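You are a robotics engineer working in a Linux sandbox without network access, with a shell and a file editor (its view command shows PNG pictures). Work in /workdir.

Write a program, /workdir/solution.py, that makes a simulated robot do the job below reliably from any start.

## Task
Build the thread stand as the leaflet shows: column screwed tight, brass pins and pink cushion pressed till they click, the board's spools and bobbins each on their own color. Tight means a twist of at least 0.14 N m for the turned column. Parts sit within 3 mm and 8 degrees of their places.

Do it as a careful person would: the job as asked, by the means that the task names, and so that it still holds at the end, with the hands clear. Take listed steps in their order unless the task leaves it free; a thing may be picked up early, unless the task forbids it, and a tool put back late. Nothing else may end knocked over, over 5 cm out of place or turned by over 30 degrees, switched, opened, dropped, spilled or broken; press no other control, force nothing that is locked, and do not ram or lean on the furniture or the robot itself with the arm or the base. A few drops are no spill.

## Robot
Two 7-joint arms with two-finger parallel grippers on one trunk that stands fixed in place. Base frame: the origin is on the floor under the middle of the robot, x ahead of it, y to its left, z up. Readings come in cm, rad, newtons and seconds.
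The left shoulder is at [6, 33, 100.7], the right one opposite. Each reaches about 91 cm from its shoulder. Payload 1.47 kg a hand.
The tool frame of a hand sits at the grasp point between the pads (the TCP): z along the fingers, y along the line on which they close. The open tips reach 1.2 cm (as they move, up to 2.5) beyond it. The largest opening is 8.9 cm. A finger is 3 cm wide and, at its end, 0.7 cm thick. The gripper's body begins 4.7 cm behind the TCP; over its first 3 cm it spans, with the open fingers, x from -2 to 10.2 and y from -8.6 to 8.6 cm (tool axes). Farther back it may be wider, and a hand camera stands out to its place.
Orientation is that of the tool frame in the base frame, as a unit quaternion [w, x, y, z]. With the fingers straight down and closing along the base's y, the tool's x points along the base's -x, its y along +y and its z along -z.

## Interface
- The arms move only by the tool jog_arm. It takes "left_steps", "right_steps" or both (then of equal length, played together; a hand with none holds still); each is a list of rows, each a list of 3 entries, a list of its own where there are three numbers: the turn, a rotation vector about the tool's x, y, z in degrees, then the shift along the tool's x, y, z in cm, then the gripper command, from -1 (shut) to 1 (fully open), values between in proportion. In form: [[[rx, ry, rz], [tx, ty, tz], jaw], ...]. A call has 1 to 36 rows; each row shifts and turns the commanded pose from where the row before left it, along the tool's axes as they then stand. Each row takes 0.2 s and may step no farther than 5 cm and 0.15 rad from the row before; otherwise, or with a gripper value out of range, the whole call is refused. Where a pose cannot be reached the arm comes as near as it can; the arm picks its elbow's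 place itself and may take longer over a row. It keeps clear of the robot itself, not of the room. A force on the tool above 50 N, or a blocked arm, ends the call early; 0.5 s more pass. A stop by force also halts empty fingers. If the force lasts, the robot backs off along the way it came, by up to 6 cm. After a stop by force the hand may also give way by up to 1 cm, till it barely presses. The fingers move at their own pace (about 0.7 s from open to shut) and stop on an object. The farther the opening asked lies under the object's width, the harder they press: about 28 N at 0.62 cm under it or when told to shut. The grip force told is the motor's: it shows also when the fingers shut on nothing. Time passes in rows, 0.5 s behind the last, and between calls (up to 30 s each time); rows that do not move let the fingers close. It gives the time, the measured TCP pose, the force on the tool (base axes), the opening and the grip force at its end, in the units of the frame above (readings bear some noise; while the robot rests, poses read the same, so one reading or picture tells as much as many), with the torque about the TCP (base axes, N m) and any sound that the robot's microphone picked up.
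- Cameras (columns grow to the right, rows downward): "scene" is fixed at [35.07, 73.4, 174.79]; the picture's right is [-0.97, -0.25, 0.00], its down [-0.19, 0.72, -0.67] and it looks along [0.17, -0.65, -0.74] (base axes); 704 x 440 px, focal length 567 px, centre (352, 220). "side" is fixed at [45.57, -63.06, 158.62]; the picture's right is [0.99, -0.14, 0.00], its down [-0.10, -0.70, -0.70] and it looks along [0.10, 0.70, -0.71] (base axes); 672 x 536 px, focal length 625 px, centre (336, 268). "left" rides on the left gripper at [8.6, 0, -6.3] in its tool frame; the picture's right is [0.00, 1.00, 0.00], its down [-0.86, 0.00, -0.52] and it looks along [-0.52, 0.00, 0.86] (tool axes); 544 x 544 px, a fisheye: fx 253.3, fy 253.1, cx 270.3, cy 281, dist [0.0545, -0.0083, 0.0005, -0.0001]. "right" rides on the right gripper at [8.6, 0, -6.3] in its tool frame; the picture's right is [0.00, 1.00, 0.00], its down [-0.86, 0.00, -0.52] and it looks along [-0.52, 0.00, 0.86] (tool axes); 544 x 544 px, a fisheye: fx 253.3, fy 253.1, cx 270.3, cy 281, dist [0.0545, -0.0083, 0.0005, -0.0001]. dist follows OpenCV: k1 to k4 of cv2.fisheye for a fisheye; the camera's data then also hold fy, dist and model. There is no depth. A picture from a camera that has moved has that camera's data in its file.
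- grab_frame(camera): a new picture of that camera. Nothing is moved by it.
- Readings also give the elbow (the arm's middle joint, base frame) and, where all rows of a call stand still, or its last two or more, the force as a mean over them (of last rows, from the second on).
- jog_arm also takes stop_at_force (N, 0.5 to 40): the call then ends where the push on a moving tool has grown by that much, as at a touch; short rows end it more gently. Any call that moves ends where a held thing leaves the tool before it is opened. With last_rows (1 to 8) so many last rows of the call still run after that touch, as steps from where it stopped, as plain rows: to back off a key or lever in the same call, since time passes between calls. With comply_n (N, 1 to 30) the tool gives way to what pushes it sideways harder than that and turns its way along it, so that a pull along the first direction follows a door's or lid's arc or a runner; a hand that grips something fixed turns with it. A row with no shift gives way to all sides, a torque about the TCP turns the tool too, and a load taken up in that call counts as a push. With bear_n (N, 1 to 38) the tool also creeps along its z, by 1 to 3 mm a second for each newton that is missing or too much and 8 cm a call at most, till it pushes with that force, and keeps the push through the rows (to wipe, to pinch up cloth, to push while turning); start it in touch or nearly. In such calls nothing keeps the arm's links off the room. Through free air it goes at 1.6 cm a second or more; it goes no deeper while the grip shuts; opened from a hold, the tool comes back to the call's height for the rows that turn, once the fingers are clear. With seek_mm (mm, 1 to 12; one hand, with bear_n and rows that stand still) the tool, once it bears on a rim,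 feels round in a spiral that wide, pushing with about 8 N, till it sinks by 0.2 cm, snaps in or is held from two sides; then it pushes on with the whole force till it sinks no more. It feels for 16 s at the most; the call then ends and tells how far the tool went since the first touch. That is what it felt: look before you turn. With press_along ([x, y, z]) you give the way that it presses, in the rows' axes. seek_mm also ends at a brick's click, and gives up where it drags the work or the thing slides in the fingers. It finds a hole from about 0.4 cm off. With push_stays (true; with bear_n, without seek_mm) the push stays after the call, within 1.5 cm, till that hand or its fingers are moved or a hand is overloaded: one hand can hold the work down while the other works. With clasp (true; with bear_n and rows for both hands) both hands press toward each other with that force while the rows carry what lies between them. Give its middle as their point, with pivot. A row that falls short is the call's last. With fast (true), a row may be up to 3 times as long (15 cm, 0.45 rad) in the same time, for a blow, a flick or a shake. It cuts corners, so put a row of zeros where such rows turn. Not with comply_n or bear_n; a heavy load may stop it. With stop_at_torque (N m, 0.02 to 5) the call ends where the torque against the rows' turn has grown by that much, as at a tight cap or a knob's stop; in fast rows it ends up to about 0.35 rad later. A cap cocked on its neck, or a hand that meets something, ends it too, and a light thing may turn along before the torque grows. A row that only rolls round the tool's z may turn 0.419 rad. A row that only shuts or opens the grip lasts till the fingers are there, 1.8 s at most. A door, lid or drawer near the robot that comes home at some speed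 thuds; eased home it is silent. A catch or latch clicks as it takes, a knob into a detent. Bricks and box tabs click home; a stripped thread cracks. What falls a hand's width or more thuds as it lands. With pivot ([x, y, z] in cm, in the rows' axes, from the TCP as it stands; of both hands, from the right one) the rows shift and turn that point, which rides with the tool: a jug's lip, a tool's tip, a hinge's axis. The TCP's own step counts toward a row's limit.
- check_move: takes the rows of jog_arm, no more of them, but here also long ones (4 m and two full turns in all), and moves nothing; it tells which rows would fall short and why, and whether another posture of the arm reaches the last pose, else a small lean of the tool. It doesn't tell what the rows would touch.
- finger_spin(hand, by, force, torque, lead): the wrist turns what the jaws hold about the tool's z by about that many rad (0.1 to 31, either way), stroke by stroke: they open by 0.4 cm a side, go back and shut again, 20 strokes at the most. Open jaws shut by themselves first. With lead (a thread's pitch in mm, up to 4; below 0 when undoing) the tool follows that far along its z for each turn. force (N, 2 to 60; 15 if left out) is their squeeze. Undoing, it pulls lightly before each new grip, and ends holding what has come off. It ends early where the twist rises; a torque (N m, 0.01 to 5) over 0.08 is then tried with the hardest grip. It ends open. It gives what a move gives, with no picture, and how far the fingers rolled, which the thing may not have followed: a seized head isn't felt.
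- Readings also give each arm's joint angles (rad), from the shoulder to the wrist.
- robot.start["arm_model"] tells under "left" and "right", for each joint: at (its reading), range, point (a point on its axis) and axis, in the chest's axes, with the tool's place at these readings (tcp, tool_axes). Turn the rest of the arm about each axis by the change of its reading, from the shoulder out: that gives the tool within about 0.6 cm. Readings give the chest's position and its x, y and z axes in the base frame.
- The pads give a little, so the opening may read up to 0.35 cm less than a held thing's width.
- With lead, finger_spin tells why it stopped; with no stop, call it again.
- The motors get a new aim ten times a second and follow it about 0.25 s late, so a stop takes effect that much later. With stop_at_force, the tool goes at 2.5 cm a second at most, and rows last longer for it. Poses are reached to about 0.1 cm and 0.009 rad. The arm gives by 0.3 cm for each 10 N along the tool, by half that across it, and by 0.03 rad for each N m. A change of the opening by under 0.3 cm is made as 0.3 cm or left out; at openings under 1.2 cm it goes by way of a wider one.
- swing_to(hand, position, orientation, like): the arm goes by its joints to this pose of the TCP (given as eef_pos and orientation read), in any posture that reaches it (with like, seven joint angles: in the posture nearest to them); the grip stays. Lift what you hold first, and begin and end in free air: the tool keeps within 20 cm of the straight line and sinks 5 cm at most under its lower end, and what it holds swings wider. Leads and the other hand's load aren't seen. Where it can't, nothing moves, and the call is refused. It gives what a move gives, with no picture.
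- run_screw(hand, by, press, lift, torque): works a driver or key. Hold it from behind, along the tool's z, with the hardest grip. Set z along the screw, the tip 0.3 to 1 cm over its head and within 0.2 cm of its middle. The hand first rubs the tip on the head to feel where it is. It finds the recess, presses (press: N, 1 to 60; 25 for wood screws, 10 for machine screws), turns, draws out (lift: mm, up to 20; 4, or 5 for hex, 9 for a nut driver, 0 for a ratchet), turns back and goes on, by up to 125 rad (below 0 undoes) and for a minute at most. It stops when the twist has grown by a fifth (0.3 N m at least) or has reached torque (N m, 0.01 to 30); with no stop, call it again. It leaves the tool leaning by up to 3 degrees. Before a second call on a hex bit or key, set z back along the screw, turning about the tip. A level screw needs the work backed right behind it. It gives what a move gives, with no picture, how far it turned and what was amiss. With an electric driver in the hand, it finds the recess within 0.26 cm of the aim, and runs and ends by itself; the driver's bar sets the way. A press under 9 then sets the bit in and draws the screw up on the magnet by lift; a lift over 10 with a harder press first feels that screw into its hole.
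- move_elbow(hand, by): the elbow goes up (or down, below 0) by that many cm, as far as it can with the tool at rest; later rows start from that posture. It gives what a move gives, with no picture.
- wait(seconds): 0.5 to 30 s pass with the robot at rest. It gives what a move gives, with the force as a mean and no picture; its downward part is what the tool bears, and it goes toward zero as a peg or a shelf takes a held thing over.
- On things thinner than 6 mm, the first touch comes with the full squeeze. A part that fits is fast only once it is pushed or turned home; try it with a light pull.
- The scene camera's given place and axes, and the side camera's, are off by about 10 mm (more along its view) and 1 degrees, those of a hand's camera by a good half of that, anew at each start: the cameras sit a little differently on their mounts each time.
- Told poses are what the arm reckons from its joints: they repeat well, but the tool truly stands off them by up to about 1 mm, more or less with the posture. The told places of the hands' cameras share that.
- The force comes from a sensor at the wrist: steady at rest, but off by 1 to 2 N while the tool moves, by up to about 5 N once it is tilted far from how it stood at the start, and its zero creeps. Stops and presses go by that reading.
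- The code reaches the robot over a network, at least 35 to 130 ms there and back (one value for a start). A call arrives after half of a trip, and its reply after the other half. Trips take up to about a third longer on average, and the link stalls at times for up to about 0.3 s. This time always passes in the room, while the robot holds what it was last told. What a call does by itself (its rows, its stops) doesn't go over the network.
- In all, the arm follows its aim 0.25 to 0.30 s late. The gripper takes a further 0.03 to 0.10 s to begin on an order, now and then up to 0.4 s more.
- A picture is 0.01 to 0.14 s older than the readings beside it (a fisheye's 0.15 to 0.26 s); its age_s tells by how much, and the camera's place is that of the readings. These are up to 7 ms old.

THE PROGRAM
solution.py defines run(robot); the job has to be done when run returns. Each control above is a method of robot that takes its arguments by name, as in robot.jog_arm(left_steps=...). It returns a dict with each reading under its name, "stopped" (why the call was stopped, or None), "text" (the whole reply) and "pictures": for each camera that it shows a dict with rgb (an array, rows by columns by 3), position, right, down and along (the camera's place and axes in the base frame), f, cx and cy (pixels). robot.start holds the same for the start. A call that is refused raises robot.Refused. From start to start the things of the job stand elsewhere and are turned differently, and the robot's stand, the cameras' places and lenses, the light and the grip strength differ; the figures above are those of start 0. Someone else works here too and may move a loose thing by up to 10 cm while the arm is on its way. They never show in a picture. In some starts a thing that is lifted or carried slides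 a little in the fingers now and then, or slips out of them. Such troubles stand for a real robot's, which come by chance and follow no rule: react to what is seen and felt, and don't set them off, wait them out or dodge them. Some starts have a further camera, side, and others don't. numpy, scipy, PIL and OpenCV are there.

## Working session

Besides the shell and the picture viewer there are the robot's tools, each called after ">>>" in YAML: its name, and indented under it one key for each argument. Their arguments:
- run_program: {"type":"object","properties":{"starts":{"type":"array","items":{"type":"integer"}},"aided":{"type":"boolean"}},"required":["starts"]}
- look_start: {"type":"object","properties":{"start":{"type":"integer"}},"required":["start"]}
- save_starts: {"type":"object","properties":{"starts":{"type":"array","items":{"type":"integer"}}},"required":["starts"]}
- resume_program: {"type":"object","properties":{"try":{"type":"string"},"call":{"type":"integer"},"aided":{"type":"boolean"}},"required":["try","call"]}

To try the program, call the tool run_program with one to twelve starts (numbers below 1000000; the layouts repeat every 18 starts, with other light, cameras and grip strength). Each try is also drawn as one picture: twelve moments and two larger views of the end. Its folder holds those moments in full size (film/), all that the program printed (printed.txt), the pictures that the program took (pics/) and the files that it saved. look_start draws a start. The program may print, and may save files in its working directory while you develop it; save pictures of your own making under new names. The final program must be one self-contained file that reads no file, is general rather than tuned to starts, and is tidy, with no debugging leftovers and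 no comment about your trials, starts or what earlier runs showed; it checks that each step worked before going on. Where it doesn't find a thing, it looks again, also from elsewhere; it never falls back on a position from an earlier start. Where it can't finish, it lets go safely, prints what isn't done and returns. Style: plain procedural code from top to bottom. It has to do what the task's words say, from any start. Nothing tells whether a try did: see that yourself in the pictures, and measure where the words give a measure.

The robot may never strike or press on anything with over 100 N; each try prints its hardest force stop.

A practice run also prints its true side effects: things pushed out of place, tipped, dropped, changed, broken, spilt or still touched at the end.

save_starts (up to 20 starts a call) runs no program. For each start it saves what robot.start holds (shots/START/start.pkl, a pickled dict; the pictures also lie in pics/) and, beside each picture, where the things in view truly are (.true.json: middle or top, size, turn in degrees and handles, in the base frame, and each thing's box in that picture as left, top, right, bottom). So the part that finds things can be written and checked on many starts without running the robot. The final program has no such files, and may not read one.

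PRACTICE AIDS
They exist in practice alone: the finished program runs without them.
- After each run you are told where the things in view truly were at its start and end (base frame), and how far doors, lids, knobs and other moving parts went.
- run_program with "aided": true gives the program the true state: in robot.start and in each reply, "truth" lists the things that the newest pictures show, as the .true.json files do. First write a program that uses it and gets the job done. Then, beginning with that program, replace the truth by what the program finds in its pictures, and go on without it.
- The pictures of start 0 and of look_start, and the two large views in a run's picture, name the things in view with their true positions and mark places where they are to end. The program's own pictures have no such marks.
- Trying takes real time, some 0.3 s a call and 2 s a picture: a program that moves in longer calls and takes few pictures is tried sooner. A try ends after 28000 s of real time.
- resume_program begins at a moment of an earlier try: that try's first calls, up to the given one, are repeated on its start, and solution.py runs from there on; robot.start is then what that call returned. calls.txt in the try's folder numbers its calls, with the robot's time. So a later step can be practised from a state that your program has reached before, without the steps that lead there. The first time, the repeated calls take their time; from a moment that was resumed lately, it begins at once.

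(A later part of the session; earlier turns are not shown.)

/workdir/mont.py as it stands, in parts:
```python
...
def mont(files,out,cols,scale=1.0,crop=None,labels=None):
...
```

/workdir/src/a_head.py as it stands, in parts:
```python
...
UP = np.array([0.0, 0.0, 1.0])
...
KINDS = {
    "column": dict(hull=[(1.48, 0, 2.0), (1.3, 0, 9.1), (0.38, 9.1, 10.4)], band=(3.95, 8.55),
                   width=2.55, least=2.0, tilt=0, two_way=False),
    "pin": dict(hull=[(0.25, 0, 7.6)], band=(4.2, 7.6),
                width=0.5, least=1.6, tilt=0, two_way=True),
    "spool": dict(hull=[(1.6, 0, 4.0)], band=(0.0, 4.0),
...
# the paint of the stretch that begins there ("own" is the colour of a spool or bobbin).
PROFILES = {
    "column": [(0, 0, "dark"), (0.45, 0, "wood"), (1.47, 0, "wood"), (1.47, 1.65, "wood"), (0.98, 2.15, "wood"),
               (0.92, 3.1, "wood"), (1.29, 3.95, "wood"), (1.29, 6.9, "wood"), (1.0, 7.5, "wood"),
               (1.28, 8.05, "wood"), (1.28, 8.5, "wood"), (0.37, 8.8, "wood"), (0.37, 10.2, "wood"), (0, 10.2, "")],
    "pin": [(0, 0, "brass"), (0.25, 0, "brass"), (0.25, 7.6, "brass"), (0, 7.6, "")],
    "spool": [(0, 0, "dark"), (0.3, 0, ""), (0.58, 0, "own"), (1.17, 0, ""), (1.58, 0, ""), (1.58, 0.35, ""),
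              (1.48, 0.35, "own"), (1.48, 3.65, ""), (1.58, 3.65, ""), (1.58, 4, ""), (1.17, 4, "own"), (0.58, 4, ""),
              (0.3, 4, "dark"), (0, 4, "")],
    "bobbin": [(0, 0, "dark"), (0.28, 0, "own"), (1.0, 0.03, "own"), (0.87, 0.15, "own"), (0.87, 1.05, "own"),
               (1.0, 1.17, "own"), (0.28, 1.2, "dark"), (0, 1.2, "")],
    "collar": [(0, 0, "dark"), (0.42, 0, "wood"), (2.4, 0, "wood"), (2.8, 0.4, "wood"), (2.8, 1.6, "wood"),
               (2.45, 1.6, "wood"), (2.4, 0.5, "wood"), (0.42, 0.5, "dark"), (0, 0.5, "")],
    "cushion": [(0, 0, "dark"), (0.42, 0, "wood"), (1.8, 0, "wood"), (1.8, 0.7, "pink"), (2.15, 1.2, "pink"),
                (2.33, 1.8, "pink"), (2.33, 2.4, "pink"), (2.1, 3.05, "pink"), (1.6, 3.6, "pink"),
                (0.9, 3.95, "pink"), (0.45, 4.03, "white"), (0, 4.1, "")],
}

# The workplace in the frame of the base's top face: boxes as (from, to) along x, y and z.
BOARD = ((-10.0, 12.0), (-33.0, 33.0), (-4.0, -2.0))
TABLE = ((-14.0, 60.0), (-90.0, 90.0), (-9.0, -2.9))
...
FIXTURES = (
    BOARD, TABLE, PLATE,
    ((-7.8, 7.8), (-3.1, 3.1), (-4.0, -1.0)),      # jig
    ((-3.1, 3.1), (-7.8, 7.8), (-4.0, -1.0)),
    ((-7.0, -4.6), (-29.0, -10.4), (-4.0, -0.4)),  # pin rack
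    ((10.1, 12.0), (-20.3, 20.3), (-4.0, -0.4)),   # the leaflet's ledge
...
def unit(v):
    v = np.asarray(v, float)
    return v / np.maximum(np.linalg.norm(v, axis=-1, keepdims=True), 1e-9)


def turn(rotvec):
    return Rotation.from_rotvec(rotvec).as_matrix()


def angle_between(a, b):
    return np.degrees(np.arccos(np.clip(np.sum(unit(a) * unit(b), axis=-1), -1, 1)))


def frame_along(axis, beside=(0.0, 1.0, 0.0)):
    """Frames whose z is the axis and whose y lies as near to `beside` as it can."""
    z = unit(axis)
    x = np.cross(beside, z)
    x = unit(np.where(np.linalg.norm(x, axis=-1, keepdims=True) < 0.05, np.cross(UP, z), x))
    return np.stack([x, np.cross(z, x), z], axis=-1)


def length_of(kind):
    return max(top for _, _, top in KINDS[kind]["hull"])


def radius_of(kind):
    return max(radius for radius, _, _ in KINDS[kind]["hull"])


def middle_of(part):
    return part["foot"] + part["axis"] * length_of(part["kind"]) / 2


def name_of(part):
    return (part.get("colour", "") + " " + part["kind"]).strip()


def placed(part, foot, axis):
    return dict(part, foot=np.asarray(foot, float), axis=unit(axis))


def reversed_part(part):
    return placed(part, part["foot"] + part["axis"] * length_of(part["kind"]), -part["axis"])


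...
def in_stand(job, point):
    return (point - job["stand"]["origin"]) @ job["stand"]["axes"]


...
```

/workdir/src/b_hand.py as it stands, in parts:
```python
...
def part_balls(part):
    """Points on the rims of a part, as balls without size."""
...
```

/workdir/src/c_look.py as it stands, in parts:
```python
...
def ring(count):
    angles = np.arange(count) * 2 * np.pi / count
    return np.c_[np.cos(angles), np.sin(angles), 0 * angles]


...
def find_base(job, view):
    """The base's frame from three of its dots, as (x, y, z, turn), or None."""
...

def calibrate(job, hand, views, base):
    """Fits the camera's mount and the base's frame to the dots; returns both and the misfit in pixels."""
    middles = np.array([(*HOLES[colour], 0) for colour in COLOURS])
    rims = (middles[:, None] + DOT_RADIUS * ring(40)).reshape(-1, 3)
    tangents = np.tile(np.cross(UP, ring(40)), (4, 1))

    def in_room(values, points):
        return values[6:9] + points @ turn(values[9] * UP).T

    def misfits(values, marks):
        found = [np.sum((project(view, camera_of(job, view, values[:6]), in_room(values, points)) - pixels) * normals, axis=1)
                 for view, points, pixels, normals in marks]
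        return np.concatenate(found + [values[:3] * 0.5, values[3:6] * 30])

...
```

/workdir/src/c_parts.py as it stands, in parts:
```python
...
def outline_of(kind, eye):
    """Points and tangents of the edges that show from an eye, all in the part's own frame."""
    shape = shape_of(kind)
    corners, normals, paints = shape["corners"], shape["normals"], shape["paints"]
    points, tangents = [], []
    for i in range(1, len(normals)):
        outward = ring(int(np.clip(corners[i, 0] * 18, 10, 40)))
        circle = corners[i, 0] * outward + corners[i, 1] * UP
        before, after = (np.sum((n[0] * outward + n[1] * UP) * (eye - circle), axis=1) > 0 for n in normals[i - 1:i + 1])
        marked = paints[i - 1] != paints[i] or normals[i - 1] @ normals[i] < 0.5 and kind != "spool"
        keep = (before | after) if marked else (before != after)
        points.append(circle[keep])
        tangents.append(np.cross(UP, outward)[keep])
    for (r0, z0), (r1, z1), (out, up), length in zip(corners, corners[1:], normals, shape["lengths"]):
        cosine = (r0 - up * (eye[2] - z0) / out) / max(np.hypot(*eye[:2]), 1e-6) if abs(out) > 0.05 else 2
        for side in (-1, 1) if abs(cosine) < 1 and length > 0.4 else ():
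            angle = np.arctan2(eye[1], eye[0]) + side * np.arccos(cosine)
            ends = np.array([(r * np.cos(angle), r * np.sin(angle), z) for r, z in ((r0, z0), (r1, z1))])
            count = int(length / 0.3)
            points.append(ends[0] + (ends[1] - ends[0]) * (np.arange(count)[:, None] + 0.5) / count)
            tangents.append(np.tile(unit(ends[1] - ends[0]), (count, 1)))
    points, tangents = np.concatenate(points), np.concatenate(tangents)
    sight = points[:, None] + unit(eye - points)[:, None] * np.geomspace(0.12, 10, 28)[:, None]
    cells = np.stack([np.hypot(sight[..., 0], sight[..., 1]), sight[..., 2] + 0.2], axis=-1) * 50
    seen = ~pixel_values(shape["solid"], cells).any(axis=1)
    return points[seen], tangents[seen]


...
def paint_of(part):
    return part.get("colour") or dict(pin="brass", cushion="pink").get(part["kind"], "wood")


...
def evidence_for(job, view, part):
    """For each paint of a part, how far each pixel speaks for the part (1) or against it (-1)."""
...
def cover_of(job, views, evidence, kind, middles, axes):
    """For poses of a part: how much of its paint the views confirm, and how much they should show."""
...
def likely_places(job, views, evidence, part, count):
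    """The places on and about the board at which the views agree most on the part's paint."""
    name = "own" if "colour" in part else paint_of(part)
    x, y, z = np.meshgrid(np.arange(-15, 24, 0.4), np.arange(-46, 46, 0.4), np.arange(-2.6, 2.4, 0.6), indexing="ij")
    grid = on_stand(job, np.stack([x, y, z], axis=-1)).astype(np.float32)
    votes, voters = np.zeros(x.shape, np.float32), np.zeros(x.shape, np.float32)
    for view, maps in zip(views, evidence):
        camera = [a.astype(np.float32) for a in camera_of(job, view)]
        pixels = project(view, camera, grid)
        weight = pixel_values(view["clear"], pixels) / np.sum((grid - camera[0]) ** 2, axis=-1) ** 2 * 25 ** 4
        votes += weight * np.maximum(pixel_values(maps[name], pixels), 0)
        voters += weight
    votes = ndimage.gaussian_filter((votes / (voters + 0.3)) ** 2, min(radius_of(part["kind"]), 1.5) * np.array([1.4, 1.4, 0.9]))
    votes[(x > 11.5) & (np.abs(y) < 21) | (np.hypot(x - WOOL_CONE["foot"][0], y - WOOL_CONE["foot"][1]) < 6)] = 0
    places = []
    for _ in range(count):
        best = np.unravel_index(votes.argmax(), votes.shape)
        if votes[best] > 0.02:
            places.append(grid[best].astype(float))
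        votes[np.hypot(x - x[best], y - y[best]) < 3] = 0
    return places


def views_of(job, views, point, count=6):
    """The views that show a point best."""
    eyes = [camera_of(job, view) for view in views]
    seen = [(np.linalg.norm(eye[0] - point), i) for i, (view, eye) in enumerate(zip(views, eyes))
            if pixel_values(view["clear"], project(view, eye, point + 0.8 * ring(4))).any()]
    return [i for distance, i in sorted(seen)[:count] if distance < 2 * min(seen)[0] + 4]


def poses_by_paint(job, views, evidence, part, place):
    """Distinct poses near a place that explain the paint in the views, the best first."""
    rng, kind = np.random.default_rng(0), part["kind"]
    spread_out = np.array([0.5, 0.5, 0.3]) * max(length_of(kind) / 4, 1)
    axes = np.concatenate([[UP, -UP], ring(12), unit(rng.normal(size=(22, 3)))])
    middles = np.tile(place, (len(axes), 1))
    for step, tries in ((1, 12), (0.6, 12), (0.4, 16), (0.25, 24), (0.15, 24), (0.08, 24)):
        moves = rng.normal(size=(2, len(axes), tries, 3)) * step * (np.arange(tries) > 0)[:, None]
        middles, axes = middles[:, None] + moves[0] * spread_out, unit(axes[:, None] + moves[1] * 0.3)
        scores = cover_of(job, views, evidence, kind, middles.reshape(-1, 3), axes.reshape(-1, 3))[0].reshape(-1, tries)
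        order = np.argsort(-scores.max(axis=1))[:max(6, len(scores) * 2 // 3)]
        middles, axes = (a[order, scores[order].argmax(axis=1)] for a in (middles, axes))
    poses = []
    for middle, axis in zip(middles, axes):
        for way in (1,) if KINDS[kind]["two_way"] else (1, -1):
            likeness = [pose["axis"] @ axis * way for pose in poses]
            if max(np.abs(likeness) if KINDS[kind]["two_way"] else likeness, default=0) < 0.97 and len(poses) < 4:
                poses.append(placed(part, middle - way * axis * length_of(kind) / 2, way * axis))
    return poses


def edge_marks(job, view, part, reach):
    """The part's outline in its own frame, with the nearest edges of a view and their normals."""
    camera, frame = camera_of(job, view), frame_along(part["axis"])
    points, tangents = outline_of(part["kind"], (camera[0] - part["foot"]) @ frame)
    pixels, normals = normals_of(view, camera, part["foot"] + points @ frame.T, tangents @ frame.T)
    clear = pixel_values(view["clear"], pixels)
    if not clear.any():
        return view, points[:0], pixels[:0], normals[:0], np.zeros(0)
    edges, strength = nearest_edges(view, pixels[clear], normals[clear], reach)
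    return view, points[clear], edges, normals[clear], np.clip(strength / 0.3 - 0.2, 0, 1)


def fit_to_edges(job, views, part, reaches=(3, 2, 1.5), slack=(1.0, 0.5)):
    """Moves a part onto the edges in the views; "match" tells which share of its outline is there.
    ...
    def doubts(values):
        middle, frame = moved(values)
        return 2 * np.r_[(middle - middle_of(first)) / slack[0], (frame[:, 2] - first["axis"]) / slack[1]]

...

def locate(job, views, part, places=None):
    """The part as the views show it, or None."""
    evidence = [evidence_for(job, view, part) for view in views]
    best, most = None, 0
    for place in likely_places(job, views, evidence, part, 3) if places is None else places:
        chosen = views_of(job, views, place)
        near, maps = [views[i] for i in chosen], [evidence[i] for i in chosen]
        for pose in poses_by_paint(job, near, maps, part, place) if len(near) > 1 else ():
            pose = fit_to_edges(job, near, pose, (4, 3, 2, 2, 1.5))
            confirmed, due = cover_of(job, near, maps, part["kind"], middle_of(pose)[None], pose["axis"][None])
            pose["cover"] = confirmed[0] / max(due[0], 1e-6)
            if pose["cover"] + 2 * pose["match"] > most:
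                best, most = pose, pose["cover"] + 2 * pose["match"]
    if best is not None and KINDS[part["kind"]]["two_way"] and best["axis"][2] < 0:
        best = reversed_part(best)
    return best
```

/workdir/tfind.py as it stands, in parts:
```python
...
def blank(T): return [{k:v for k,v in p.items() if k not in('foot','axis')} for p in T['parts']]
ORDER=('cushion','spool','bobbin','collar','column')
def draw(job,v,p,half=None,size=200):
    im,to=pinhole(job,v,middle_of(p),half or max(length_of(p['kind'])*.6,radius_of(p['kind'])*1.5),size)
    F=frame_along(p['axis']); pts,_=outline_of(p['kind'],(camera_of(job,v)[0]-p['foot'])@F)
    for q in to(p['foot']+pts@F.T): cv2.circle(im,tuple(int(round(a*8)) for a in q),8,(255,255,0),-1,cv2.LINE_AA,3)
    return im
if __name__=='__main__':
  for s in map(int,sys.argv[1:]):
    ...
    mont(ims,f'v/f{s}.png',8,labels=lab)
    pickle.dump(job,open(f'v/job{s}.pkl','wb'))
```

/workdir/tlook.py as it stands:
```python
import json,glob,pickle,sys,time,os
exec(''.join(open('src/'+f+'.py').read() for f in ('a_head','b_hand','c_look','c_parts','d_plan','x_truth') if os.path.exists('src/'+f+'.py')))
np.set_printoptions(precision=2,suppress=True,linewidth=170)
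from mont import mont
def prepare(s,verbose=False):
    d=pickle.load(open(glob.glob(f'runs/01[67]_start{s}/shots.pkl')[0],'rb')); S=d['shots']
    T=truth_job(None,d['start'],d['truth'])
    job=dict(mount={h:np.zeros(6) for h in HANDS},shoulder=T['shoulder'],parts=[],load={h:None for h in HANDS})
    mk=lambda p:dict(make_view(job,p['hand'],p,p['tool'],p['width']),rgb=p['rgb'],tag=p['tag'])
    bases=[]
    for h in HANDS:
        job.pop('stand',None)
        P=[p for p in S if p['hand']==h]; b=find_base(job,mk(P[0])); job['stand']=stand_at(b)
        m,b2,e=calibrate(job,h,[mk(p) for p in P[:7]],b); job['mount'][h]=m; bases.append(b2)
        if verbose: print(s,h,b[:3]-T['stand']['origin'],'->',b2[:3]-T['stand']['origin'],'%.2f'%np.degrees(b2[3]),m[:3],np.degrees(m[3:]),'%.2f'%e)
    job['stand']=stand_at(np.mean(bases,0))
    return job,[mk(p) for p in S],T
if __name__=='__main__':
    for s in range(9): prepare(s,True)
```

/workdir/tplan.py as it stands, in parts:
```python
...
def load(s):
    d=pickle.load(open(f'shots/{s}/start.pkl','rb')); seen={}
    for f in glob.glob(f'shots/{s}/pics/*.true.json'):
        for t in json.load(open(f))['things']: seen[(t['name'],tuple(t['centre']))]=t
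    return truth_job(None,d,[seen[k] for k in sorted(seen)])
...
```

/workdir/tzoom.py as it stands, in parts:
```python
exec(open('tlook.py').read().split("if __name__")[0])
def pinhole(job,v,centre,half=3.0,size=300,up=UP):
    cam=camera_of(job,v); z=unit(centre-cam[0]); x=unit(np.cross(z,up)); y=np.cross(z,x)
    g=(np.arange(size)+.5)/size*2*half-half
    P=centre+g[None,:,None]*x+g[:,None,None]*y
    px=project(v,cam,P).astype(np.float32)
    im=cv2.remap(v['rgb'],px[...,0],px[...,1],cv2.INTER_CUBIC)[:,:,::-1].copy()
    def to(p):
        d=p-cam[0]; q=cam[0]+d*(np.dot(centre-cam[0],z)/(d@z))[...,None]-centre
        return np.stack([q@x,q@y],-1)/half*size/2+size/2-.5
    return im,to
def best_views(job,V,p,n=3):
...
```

```bash
cd /workdir; python - <<'E'
s=open('src/a_head.py').read()
a=s.index("PROFILES = {"); b=s.index("# The workplace in the frame")
s=s[:a]+'''PROFILES = {
    "column": [(0, 0, "dark"), (0.3, 0, "wood"), (1.42, 0, "wood"), (1.47, 1.58, "wood"), (0.99, 2.2, "wood"),
               (0.91, 3.0, "wood"), (1.27, 3.92, "wood"), (1.26, 6.82, "wood"), (1.0, 7.44, "wood"),
               (1.25, 8.02, "wood"), (1.23, 8.5, "wood"), (0.4, 8.55, "wood"), (0.35, 10.2, "wood"), (0, 10.2, "")],
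    "pin": [(0, 0, "brass"), (0.25, 0, "brass"), (0.25, 7.6, "brass"), (0, 7.6, "")],
    "spool": [(0, 0, "dark"), (0.28, 0, ""), (0.63, 0, "own"), (1.19, 0, ""), (1.47, 0, ""), (1.6, 0.15, ""),
              (1.56, 0.45, ""), (1.48, 0.48, "own"), (1.48, 3.52, ""), (1.56, 3.55, ""), (1.6, 3.85, ""), (1.47, 4, ""),
              (1.19, 4, "own"), (0.63, 4, ""), (0.28, 4, "dark"), (0, 4, "")],
    "bobbin": [(0, 0, "dark"), (0.24, 0, "own"), (1.01, 0.06, "own"), (1.01, 1.14, "own"), (0.24, 1.2, "dark"), (0, 1.2, "")],
    "collar": [(0, 0, "dark"), (0.4, 0, "wood"), (2.44, 0, "wood"), (2.74, 0.28, "wood"), (2.79, 1.25, "wood"),
               (2.56, 1.5, "wood"), (2.5, 0.56, "wood"), (0.4, 0.52, "dark"), (0, 0.52, "")],
    "cushion": [(0, 0, "dark"), (0.4, 0, "wood"), (1.76, 0, "wood"), (1.8, 0.5, "pink"), (2.13, 0.8, "pink"),
                (2.32, 1.7, "pink"), (2.33, 2.85, "pink"), (2.07, 3.56, "pink"), (1.3, 3.92, "pink"),
                (0.5, 4.08, "white"), (0, 4.1, "")],
}

'''+s[b:]
s=s.replace('hull=[(1.48, 0, 2.0), (1.3, 0, 9.1), (0.38, 9.1, 10.4)]','hull=[(1.48, 0, 1.9), (1.29, 0, 8.55), (0.38, 8.5, 10.2)]')
open('src/a_head.py','w').write(s)
s=open('src/c_parts.py').read()
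s=s.replace('''normals[i - 1] @ normals[i] < 0.5 and kind != "spool"''','''normals[i - 1] @ normals[i] < 0.4''')
open('src/c_parts.py','w').write(s)
s=open('src/c_look.py').read()
s=s.replace('''def calibrate(job, hand, views, base):
    """Fits the camera's mount and the base's frame to the dots; returns both and the misfit in pixels."""''','''def calibrate(job, hand, views, base, felt=False):
    """Fits the camera's mount and the base's frame to the dots; returns both and the misfit in pixels.

    With felt, the base's height is known from a touch and is kept.
    """''')
s=s.replace('''        return values[6:9] + points @ turn(values[9] * UP).T''','''        return np.r_[values[6:8], base[2] if felt else values[8]] + points @ turn(values[9] * UP).T''')
s=s.replace('''[values[:3] * 0.5, values[3:6] * 30])''','''[values[:3] * 0.5, values[3:6] * 30, (values[8:9] - base[2]) * 0.01])''')
open('src/c_look.py','w').write(s)
s=open('tlook.py').read()
s=s.replace("b=find_base(job,mk(P[0])); job","b=find_base(job,mk(P[0])); b[2]=88.9; job").replace("for p in P[:7]],b)","for p in P[:7]],b,True)")
open('tlook.py','w').write(s)
E
python tlook.py | head -8; (python tfind.py 0 1 2 3 4 5 6 7 8 > v/o1.txt &  python tfind.py 9 10 12 13 14 15 16 17 > v/o2.txt; wait); cat v/o1.txt v/o2.txt | grep -E '<<<<|NONE'; cat v/o1.txt v/o2.txt | wc -l
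```

```text
0 left [ 0.08 -0.58  0.  ] -> [-0.01 -0.08  0.  ] 0.23 [-0.32  0.18 -0.7 ] [ 0.14 -0.11 -0.1 ] 0.33
0 right [ 0.5  -0.15  0.  ] -> [ 0.   -0.01  0.  ] 0.03 [-0.03  0.3  -0.44] [-0.35 -0.3   0.33] 0.36
1 left [0.43 0.88 0.  ] -> [-0.06  0.    0.  ] -0.04 [0.91 0.02 0.45] [-0.8  -0.2   0.46] 0.37
1 right [-1.11  0.2   0.  ] -> [-0.02  0.05  0.  ] 0.07 [ 0.13 -0.77  1.67] [0.35 0.18 0.  ] 0.37
2 left [-0.72 -0.53  0.  ] -> [0.02 0.07 0.  ] 0.05 [-0.43 -0.38 -0.05] [ 0.54 -0.19 -0.31] 0.40
2 right [0.63 0.15 0.  ] -> [ 0.05 -0.09  0.  ] -0.26 [0.23 0.83 0.64] [ 0.21 -0.04  0.36] 0.38
3 left [ 0.26 -0.21  0.  ] -> [-0.05 -0.02  0.  ] -0.05 [ 0.01  0.15 -0.99] [-0.46 -0.05 -0.72] 0.26
3 right [ 0.01 -0.06  0.  ] -> [-0.    0.02  0.  ] -0.09 [-0.35  0.04 -0.5 ] [-0.03  0.5   0.16] 0.25
0 green spool    [ 12.55 -47.87   2.01] tilt  74.6/  0.0 cover 0.91 match 0.10 1.3s <<<<
0 yellow bobbin  [ -1.81 -35.48   3.55] tilt  79.1/ 90.0 cover 0.52 match 0.38 1.2s <<<<
0 collar         [-13.53  17.35  -0.47] tilt  83.0/  0.0 cover 0.82 match 0.15 1.5s <<<<
0 column         [ 2.36  2.35 -1.42] tilt  12.5/102.0 cover 0.34 match 0.13 1.4s <<<<
1 blue spool     [-0.43  0.2  -0.14] tilt  27.3/  0.0 cover 0.20 match 0.21 1.3s <<<<
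1 yellow spool   [-0.08  0.71 -1.45] tilt   2.7/  0.0 cover 0.38 match 0.18 1.1s <<<<
1 yellow bobbin  [-0.01 -0.01 -0.04] tilt   4.6/  0.0 cover 0.93 match 0.63 1.1s <<<<
1 collar         [1.83 8.7  0.33] tilt  84.4/  0.0 cover 0.71 match 0.15 1.3s <<<<
1 column         [ 1.61 -0.64 -0.  ] tilt  85.9/ 91.0 cover 0.17 match 0.25 1.5s <<<<
2 blue spool     [-0.2   0.5  -1.15] tilt  65.3/  0.0 cover 0.08 match 0.14 1.2s <<<<
2 yellow spool   [-0.09  0.41 -0.93] tilt  17.9/  0.0 cover 0.37 match 0.18 1.2s <<<<
2 yellow bobbin  [ 12.57 -27.36   2.67] tilt  39.3/  0.0 cover 0.57 match 0.32 1.2s <<<<
3 blue spool     [ 0.26  0.33 -0.62] tilt   5.2/  0.0 cover 0.50 match 0.29 1.2s <<<<
4 red spool      [ 0.06  0.01 -0.41] tilt   5.6/  0.0 cover 0.41 match 0.29 1.1s <<<<
4 green bobbin   [-0.03  0.15  0.  ] tilt   6.3/  0.0 cover 0.83 match 0.41 1.0s <<<<
4 yellow bobbin  [-0.1   0.02 -0.02] tilt  12.1/  0.0 cover 0.78 match 0.48 1.1s <<<<
4 collar         [-4.99 10.82  0.43] tilt  83.7/  0.0 cover 0.81 match 0.22 1.2s <<<<
5 blue spool     [ 0.42  0.41 -1.2 ] tilt  63.6/  0.0 cover 0.15 match 0.14 1.2s <<<<
5 yellow spool   [-0.27 -0.04 -0.5 ] tilt  39.4/  0.0 cover 0.47 match 0.12 1.0s <<<<
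6 yellow spool   [ 0.64  0.73 -2.24] tilt  41.2/  0.0 cover 0.25 match 0.15 1.1s <<<<
6 blue bobbin    [ 0.02 -0.01 -0.07] tilt   5.7/  0.0 cover 0.91 match 0.65 1.0s <<<<
6 collar         [-5.52  7.75  0.46] tilt  97.5/  0.0 cover 0.79 match 0.18 1.2s <<<<
7 green spool    [ 16.22 -43.41   2.21] tilt  50.7/  0.0 cover 0.89 match 0.10 1.2s <<<<
7 blue spool     [ 0.41 -0.1  -0.24] tilt  17.5/  0.0 cover 0.21 match 0.26 1.3s <<<<
7 yellow bobbin  [ 0.04 -0.05  0.07] tilt   5.6/  0.0 cover 0.74 match 0.54 1.2s <<<<
8 blue spool     [ 0.07  0.28 -1.07] tilt  58.1/  0.0 cover 0.14 match 0.15 1.3s <<<<
9 yellow bobbin  [-0.    0.08  0.06] tilt   7.8/  0.0 cover 0.75 match 0.59 1.1s <<<<
9 collar         [ 11.61 -16.35  -0.62] tilt  43.2/  0.0 cover 0.82 match 0.19 1.2s <<<<
9 column         [ 2.67 40.23  1.6 ] tilt  52.0/ 91.0 cover 0.20 match 0.22 1.4s <<<<
10 collar         [ 6.05 35.75  0.14] tilt  65.9/  0.0 cover 0.88 match 0.22 1.3s <<<<
10 column         [-0.15  1.66  0.28] tilt  91.9/ 91.0 cover 0.15 match 0.22 1.5s <<<<
12 yellow bobbin  [ 0.12 -0.02  0.04] tilt   6.3/  0.0 cover 0.82 match 0.49 1.2s <<<<
13 yellow bobbin  [0.06 0.05 0.07] tilt   4.0/  0.0 cover 0.86 match 0.61 1.1s <<<<
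14 blue spool     [ 0.32  0.52 -1.14] tilt  36.0/  0.0 cover 0.19 match 0.16 1.3s <<<<
15 blue spool     [ 0.35  0.27 -0.38] tilt  28.2/  0.0 cover 0.26 match 0.24 1.2s <<<<
15 yellow spool   [ 0.34  0.4  -1.3 ] tilt  58.8/  0.0 cover 0.34 match 0.10 1.2s <<<<
15 yellow bobbin  [ 0.11 -0.02 -0.14] tilt   5.9/  0.0 cover 0.78 match 0.51 1.1s <<<<
16 blue spool     [ 0.04  0.08 -0.42] tilt   5.3/  0.0 cover 0.60 match 0.31 1.0s <<<<
16 yellow bobbin  [ 0.07  0.06 -0.16] tilt   6.1/  0.0 cover 0.79 match 0.57 1.1s <<<<
16 collar         [-0.    0.06  0.05] tilt   5.4/  0.0 cover 0.81 match 0.42 1.3s <<<<
17 red spool      [ 0.09  0.14 -0.38] tilt   3.5/  0.0 cover 0.28 match 0.31 1.1s <<<<
17 yellow spool   [-0.13  0.08 -0.09] tilt  83.7/ 90.0 cover 0.97 match 0.38 1.2s <<<<
17 blue bobbin    [-0.06  0.13  0.09] tilt  74.7/  0.0 cover 0.72 match 0.34 1.1s <<<<
17 yellow bobbin  [0.02 0.1  0.04] tilt   5.1/  0.0 cover 0.78 match 0.51 1.2s <<<<
187
```

```bash
cd /workdir; cat > tdbg.py <<'E'
exec(open('tfind.py').read().split("if __name__")[0])
ims=[];lab=[]
for arg in sys.argv[1:]:
    s,nm=arg.split(':'); nm=nm.replace('_',' ')
    job,V,T=prepare(int(s)); V=[v for v in V if v['tag']!='over']; J=pickle.load(open(f'v/job{s}.pkl','rb'))
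    t=[p for p in T['parts'] if name_of(p)==nm][0]; f=[p for p in J['parts'] if name_of(p)==nm][0]
    job['parts']=[p for p in J['parts'] if p['kind']=='pin' or ORDER.index(p['kind'])<ORDER.index(t['kind'])]
    idx=views_of(job,V,middle_of(t)); ev=[evidence_for(job,V[i],t) for i in idx]
    tf=fit_to_edges(job,[V[i] for i in idx],t); c,d=cover_of(job,[V[i] for i in idx],ev,t['kind'],np.array([middle_of(tf),middle_of(f)]),np.array([tf['axis'],f['axis']]))
    print(arg,'truth match %.2f'%tf['match'],c,d,[V[i]['tag'] for i in idx], [p-middle_of(t) for p in likely_places(job,V,[evidence_for(job,v,t) for v in V],t,3)])
    for i,e in list(zip(idx,ev))[:4]:
        ims.append(draw(job,V[i],tf,size=190)); lab.append(arg)
        g=np.uint8(127+127*e['own' if 'own' in e else paint_of(t)])
        ims.append(draw(job,dict(V[i],rgb=np.dstack([g]*3)),tf,size=190)); lab.append('')
mont(ims,'v/a.png',8,labels=lab)
E
python tdbg.py 2:blue_spool 6:yellow_spool 17:red_spool 4:collar 17:blue_bobbin 4:yellow_bobbin
```

```text
2:blue_spool truth match 0.46 [0.35 0.04] [0.4  0.46] ['survey', 'survey', 'survey', 'survey', 'survey', 'cal'] [array([13.59,  1.47, -2.  ]), array([-0.02,  0.3 , -1.4 ]), array([-1.22, -2.5 ,  1.  ])]
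6:yellow_spool truth match 0.54 [0.39 0.14] [0.45 0.53] ['cal', 'cal', 'survey', 'cal', 'cal', 'cal'] [array([-7.97,  0.33, -1.4 ]), array([ 0.03,  0.34, -2.6 ]), array([ 12.44, -22.86,   2.2 ])]
17:red_spool truth match 0.48 [0.18 0.09] [0.32 0.32] ['survey', 'survey', 'survey', 'survey', 'survey', 'cal'] [array([-0.12,  0.19, -1.7 ]), array([-26.44, -38.67,  -1.7 ]), array([ -3.25, -33.42,   3.1 ])]
4:collar truth match 0.52 [0.6  0.75] [1.1  0.92] ['survey', 'survey', 'survey', 'survey', 'survey', 'cal'] [array([-4.76, 12.48,  0.4 ]), array([-4.35, 15.68,  1.  ]), array([-5.17,  9.28,  0.4 ])]
17:blue_bobbin truth match 0.56 [0.08 0.08] [0.13 0.11] ['survey', 'survey', 'survey', 'survey', 'survey', 'cal'] [array([ 0.07,  0.09, -0.3 ]), array([-3.13,  0.48,  4.5 ]), array([-1.93, -2.31,  2.7 ])]
4:yellow_bobbin truth match 0.47 [0.2 0.2] [0.26 0.26] ['cal', 'cal', 'cal', 'cal', 'cal', 'cal'] [array([-0.22, -0.09, -0.3 ]), array([22.16, -6.56,  4.5 ]), array([22.22, 14.24,  4.5 ])]
```

View /workdir/v/a.png

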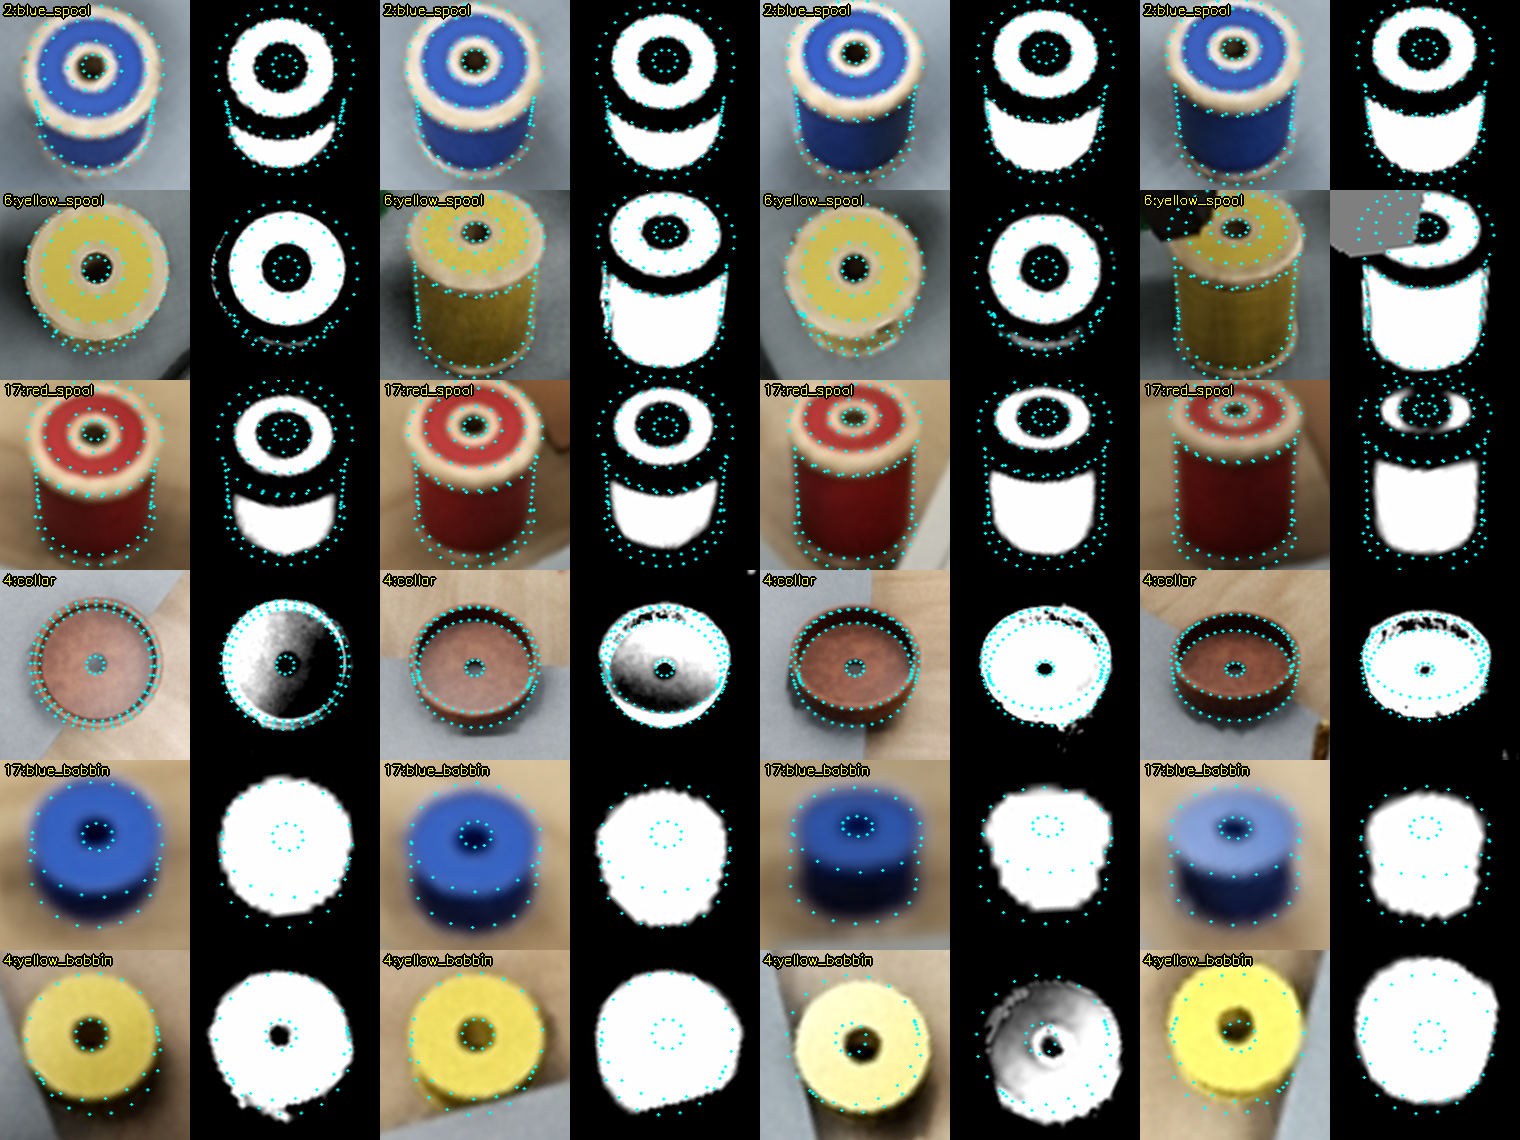

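```bash
cd /workdir; python - <<'E'
s=open('src/c_parts.py').read()
a=s.index("def poses_by_paint"); b=s.index("def edge_marks")
s=s[:a]+'''def at_rest(job, kind, middles, axes):
    """These middles of a part, raised or lowered till it lies on the fixtures."""
    rims = part_balls(dict(kind=kind, axis=UP, foot=-length_of(kind) / 2 * UP))[:, :3]
    points = in_stand(job, middles[:, None] + rims @ frame_along(axes).transpose(0, 2, 1))
    floor = np.full(points.shape[:-1], TABLE[2][1])
    for (x0, x1), (y0, y1), (_, top) in FIXTURES:
        over = (points[..., 0] > x0 + 0.1) & (points[..., 0] < x1 - 0.1) & (points[..., 1] > y0 + 0.1) & (points[..., 1] < y1 - 0.1)
        floor[over] = np.maximum(floor[over], top)
    return middles + (floor - points[..., 2]).max(axis=1)[:, None] * UP


def poses_by_paint(job, views, evidence, part, place):
    """Distinct poses near a place that explain the paint in the views, the best first."""
    rng, kind = np.random.default_rng(0), part["kind"]
    axes = np.concatenate([[UP] * 3, ring(16), unit(ring(6) + 2 * UP), unit(ring(6) + 0.7 * UP), [-UP]])
    middles = np.tile(place, (len(axes), 1))
    for step, tilt, tries in ((0.6, 0, 30), (0.35, 0.15, 16), (0.2, 0.12, 20), (0.12, 0.08, 24), (0.06, 0.04, 24)):
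        moves = rng.normal(size=(3, len(axes), tries, 3)) * (np.arange(tries) > 0)[:, None]
        middles = middles[:, None] + step * (moves[0] + moves[1] * axes[:, None] * length_of(kind) / 3)
        axes = unit(axes[:, None] + moves[2] * tilt * (np.arange(tries) % 2)[:, None]).reshape(-1, 3)
        middles = at_rest(job, kind, middles.reshape(-1, 3), axes)
        scores = cover_of(job, views, evidence, kind, middles, axes)[0].reshape(-1, tries)
        order = np.argsort(-scores.max(axis=1))[:max(8, len(scores) * 2 // 3)]
        middles, axes = (a.reshape(-1, tries, 3)[order, scores[order].argmax(axis=1)] for a in (middles, axes))
    poses, least = [], max(0.5 * scores.max(), 0)
    for middle, axis, score in zip(middles, axes, scores[order].max(axis=1)):
        for way in (1,) if KINDS[kind]["two_way"] else (1, -1):
            likeness = [pose["axis"] @ axis * way for pose in poses]
            if max(np.abs(likeness) if KINDS[kind]["two_way"] else likeness, default=0) < 0.96 and score > least:
                poses.append(placed(part, middle - way * axis * length_of(kind) / 2, way * axis))
    return poses[:4]


'''+s[b:]
a=s.index("def locate")
s=s[:a]+'''def fit_resting(job, views, part, reaches):
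    """Fits a part to the edges; it is taken to stand or lie level unless a tilt fits clearly better."""
    free = fit_to_edges(job, views, part, reaches)
    level = UP * np.sign(free["axis"][2]) if abs(free["axis"][2]) > 0.7 else unit(free["axis"] * (1, 1, 0))
    if angle_between(level, free["axis"]) > 18 / radius_of(part["kind"]) or part["kind"] in ("column", "pin"):
        return free
    pose = placed(free, middle_of(free) - level * length_of(part["kind"]) / 2, level)
    pose = fit_to_edges(job, views, pose, (2, 1.5), slack=(1.0, (0.5, 0.5, 0.001) if level[2] == 0 else 0.001))
    return pose if pose["match"] > free["match"] - 0.07 else free


def cover_share(job, views, evidence, part):
    confirmed, due = cover_of(job, views, evidence, part["kind"], middle_of(part)[None], part["axis"][None])
    return confirmed[0] / max(due[0], 1e-6)


def locate(job, views, part):
    """The part as the views show it, or None."""
    evidence = [evidence_for(job, view, part) for view in views]
    best, most = None, 0
    for place in likely_places(job, views, evidence, part, 5):
        chosen = views_of(job, views, place)
        near, maps = [views[i] for i in chosen], [evidence[i] for i in chosen]
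        for pose in poses_by_paint(job, near, maps, part, place) if len(near) > 1 else ():
            pose = fit_resting(job, near, pose, (3, 3, 2, 1.5))
            pose["cover"] = cover_share(job, near, maps, pose)
            if pose["cover"] + 4 * pose["match"] > most:
                best, most = pose, pose["cover"] + 4 * pose["match"]
    if best is not None and KINDS[part["kind"]]["two_way"] and best["axis"][2] < 0:
        best = reversed_part(best)
    return best
'''
s=s.replace("(frame[:, 2] - first[\"axis\"]) / slack[1]]","(frame[:, 2] - first[\"axis\"]) / np.array(slack[1])]")
s=s.replace("votes[np.hypot(x - x[best], y - y[best]) < 3] = 0","votes[np.hypot(x - x[best], y - y[best]) < 3.5] = 0")
open('src/c_parts.py','w').write(s)
E
sed -i "s/ORDER=('cushion','spool','bobbin','collar','column')/ORDER=('cushion','spool','bobbin','column','collar')/" tfind.py
cat > allfind.sh <<'E'
export OMP_NUM_THREADS=1 OPENBLAS_NUM_THREADS=1
(python tfind.py 0 1 2 3 4 5 6 7 8 > v/o1.txt &  python tfind.py 9 10 12 13 14 15 16 17 > v/o2.txt; wait); cat v/o1.txt v/o2.txt | grep -E '<<<<|NONE'
python - <<'F'
import re,numpy as np,collections
D=collections.defaultdict(list)
for l in open('v/o1.txt').readlines()+open('v/o2.txt').readlines():
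    m=re.match(r'\d+ (?:\w+ )?(\w+) +\[(.*)\] tilt +(\S+)/ *(\S+) cover (\S+) match (\S+) (\S+)s',l)
    if m and '<<' not in l: D[m[1]].append([*map(float,m[2].split()),float(m[3])-float(m[4]),float(m[5]),float(m[6]),float(m[7])])
np.set_printoptions(precision=2,suppress=True)
for k,a in D.items():
    a=np.array(a); print(k,len(a),'mean',a.mean(0),'sd',a.std(0)[:4],'min',a.min(0)[4:6])
F
E
bash allfind.sh
```

```text
4 green bobbin   [-0.   -0.15  0.41] tilt   0.0/  0.0 cover 0.78 match 0.42 1.6s <<<<
cushion 17 mean [-0.01  0.    0.05 -0.32  0.87  0.62  2.04] sd [0.05 0.05 0.06 0.82] min [0.73 0.48]
spool 68 mean [ 0.    0.02  0.02 -0.03  0.81  0.5   1.2 ] sd [0.06 0.05 0.06 0.26] min [0.55 0.32]
bobbin 67 mean [-0.    0.02 -0.01 -0.06  0.79  0.56  1.25] sd [0.04 0.05 0.07 0.38] min [0.4  0.38]
column 17 mean [-0.    0.01 -0.03  0.32  0.89  0.54  2.  ] sd [0.06 0.05 0.07 0.55] min [0.79 0.38]
collar 17 mean [-0.    0.02 -0.01  0.04  0.71  0.51  2.49] sd [0.04 0.04 0.05 0.58] min [0.01 0.42]
```

```bash
cd /workdir
grep -h -i -E "heard|left the tool|torque" runs/009_start17/printed.txt runs/014_start17/printed.txt runs/008_start17/printed.txt runs/006_start8/printed.txt | cut -c1-330 | head -30; cat src/x_mech.py | head -40
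```

```text
 151.0 bear 14 [63.02  3.09 95.12] F [-2.21 -0.64  9.93] T [0.03, 0.07, 0.01] w 0.49 26.3 |  {'heard': 'snap'}
 162.2 shut [61.28  0.05 96.3 ] F [2.97 2.25 0.74] T [0.03, 0.05, 0.01] w 0.0 22.5 | stopped in row 1 (right hand): the held thing left the tool; the commanded pose is now the {}
 491.9 bear 22 [ 59.01  -0.96 101.73] F [-5.2  -3.59 20.5 ] T [-0.07, 0.22, 0.03] w 4.69 27.7 |  {'heard': 'snap'}
 133.7 spin 0.25 [59.09 -0.88 97.52] F [-0.07 -0.08  0.01] T [-0.02, -0.04, 0.01] w 3.83 0.0 | the twist at the wrist rose to the torque asked for {'fingers rolled': 0.017, 'strokes': 2}
 145.6 spin 0.3 [59.1  -0.97 97.53] F [-0.11 -0.13 -0.03] T [-0.01, -0.03, 0.01] w 3.83 0.1 | the twist at the wrist rose to the torque asked for {'fingers rolled': 0.017, 'strokes': 2}
 157.9 spin 0.4 [59.05 -0.98 97.5 ] F [-0.24 -0.13  0.06] T [0.02, -0.03, 0.0] w 3.83 0.1 | the twist at the wrist rose to the torque asked for {'fingers rolled': 0.175, 'strokes': 2}
  10.3 lifted [ 65.1  -13.49  93.1 ] F [ 0.4  0.6 -0.4] T [-0.1, 0.05, -0.04] w 0.0 22.6 | stopped in row 3 (right hand): the held thing left the tool; the commanded pose is now the measured one {"right joints allow a turn about the tool's z of": [4.712, -1.92], 'stopped in row 3 (right hand)': 'the held thing left the tool; the
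left_wrist_torque: [-0.06, 0.02, 0.0]
right_wrist_torque: [0.04, 0.02, 0.05]
left_wrist_torque: [-0.04, 0.01, 0.01]
right_wrist_torque: [0.06, -0.03, 0.0]
left_wrist_torque: [-0.02, -0.01, 0.0]
right_wrist_torque: [0.04, -0.03, 0.0]
left_wrist_torque: [-0.03, 0.0, 0.01]
right_wrist_torque: [0.06, -0.05, 0.0]
left_wrist_torque: [0.0, 0.01, 0.0]
right_wrist_torque: [0.05, -0.02, 0.0]

np.set_printoptions(precision=2, suppress=True, linewidth=170)
def say(job,hand,tag):
    r=job['reading']
    print('%6.1f %s'%(r['time'],tag),np.array(r[hand+'_eef_pos']),'F',force_on(job,hand),'T',r[hand+'_wrist_torque'],'w',r[hand+'_width'],r[hand+'_gripper_force'],'|',(r['stopped'] or '')[:90],{k:v for k,v in r.items() if not k.startswith(('left_','right_','chest','stopped')) and k not in('text','left joints allow a turn about the tool\'s z of','right joints allow a turn about the tool\'s z of','pictures','truth','time','stopped')})
def peek(job,hand,word):
    r=job['robot'].grab_frame(camera=hand)
    for t in r['truth']:
        if word in t['name'] and (word!='pin' or abs(t['centre'][0]-53.2)>.3 and 'pink' not in t['name']): print('     truth',*[v for k,v in t.items() if k not in('box','size')])

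def take(job,plan):
    hand=plan['hand']; p,R=plan['position'],plan['frame']
    assert travel(job,hand,p-3.5*R[:,2],R,plan['opening'])
    settle_at(job,hand,p,R,stop_at_force=6); say(job,hand,'at grasp')
    set_opening(job,hand,0); say(job,hand,'shut')
    job['load'][hand]=plan['load']; print('load',plan['load'])
    shift(job,hand,3*UP); say(job,hand,'lifted')
def above(job,hand,goal,rise):
    for p,R in leaving_poses(job,hand,goal,rise,KINDS[goal['kind']]['width']+1)[:4]:
        if travel(job,hand,p+rise*UP,R):
            settle_at(job,hand,p+rise*UP,R)
            say(job,hand,'above'); print('goal pose',p,'lean',angle_between(R[:,2],-UP)); return p,R
def resumed(robot):
    r=robot.wait(seconds=.5); r['arm_model']={h:{'point':[[6,33 if h=='left' else -33,0]]} for h in HANDS}
    things={(t['name'],tuple(t['centre'])):t for c in('scene','left','right') for t in robot.grab_frame(camera=c)['truth']}
    job=truth_job(robot,r,list(things.values()))
    job['stand']['origin']=np.array([59.,-1,88.9])
    for h in HANDS: job['jaw'][h]=min(1,width_of(job,h)/4.44-1)
    return job

SG=dict(yellow=(-1,-1),red=(-1,1),green=(1,-1),blue=(1,1))

def taps(job,hand,p,R,offsets,depth=.7):
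    out=[]
    for o in offsets:
        q=p+np.array([o[0],o[1],0.])
        settle_at(job,hand,q+.5*UP,R)
        a=pose_of(job,hand)[0]-p
        st=shift(job,hand,-(depth+.5)*UP,step=.2,stop_at_force=2.5)
        b=pose_of(job,hand)[0]-p
```

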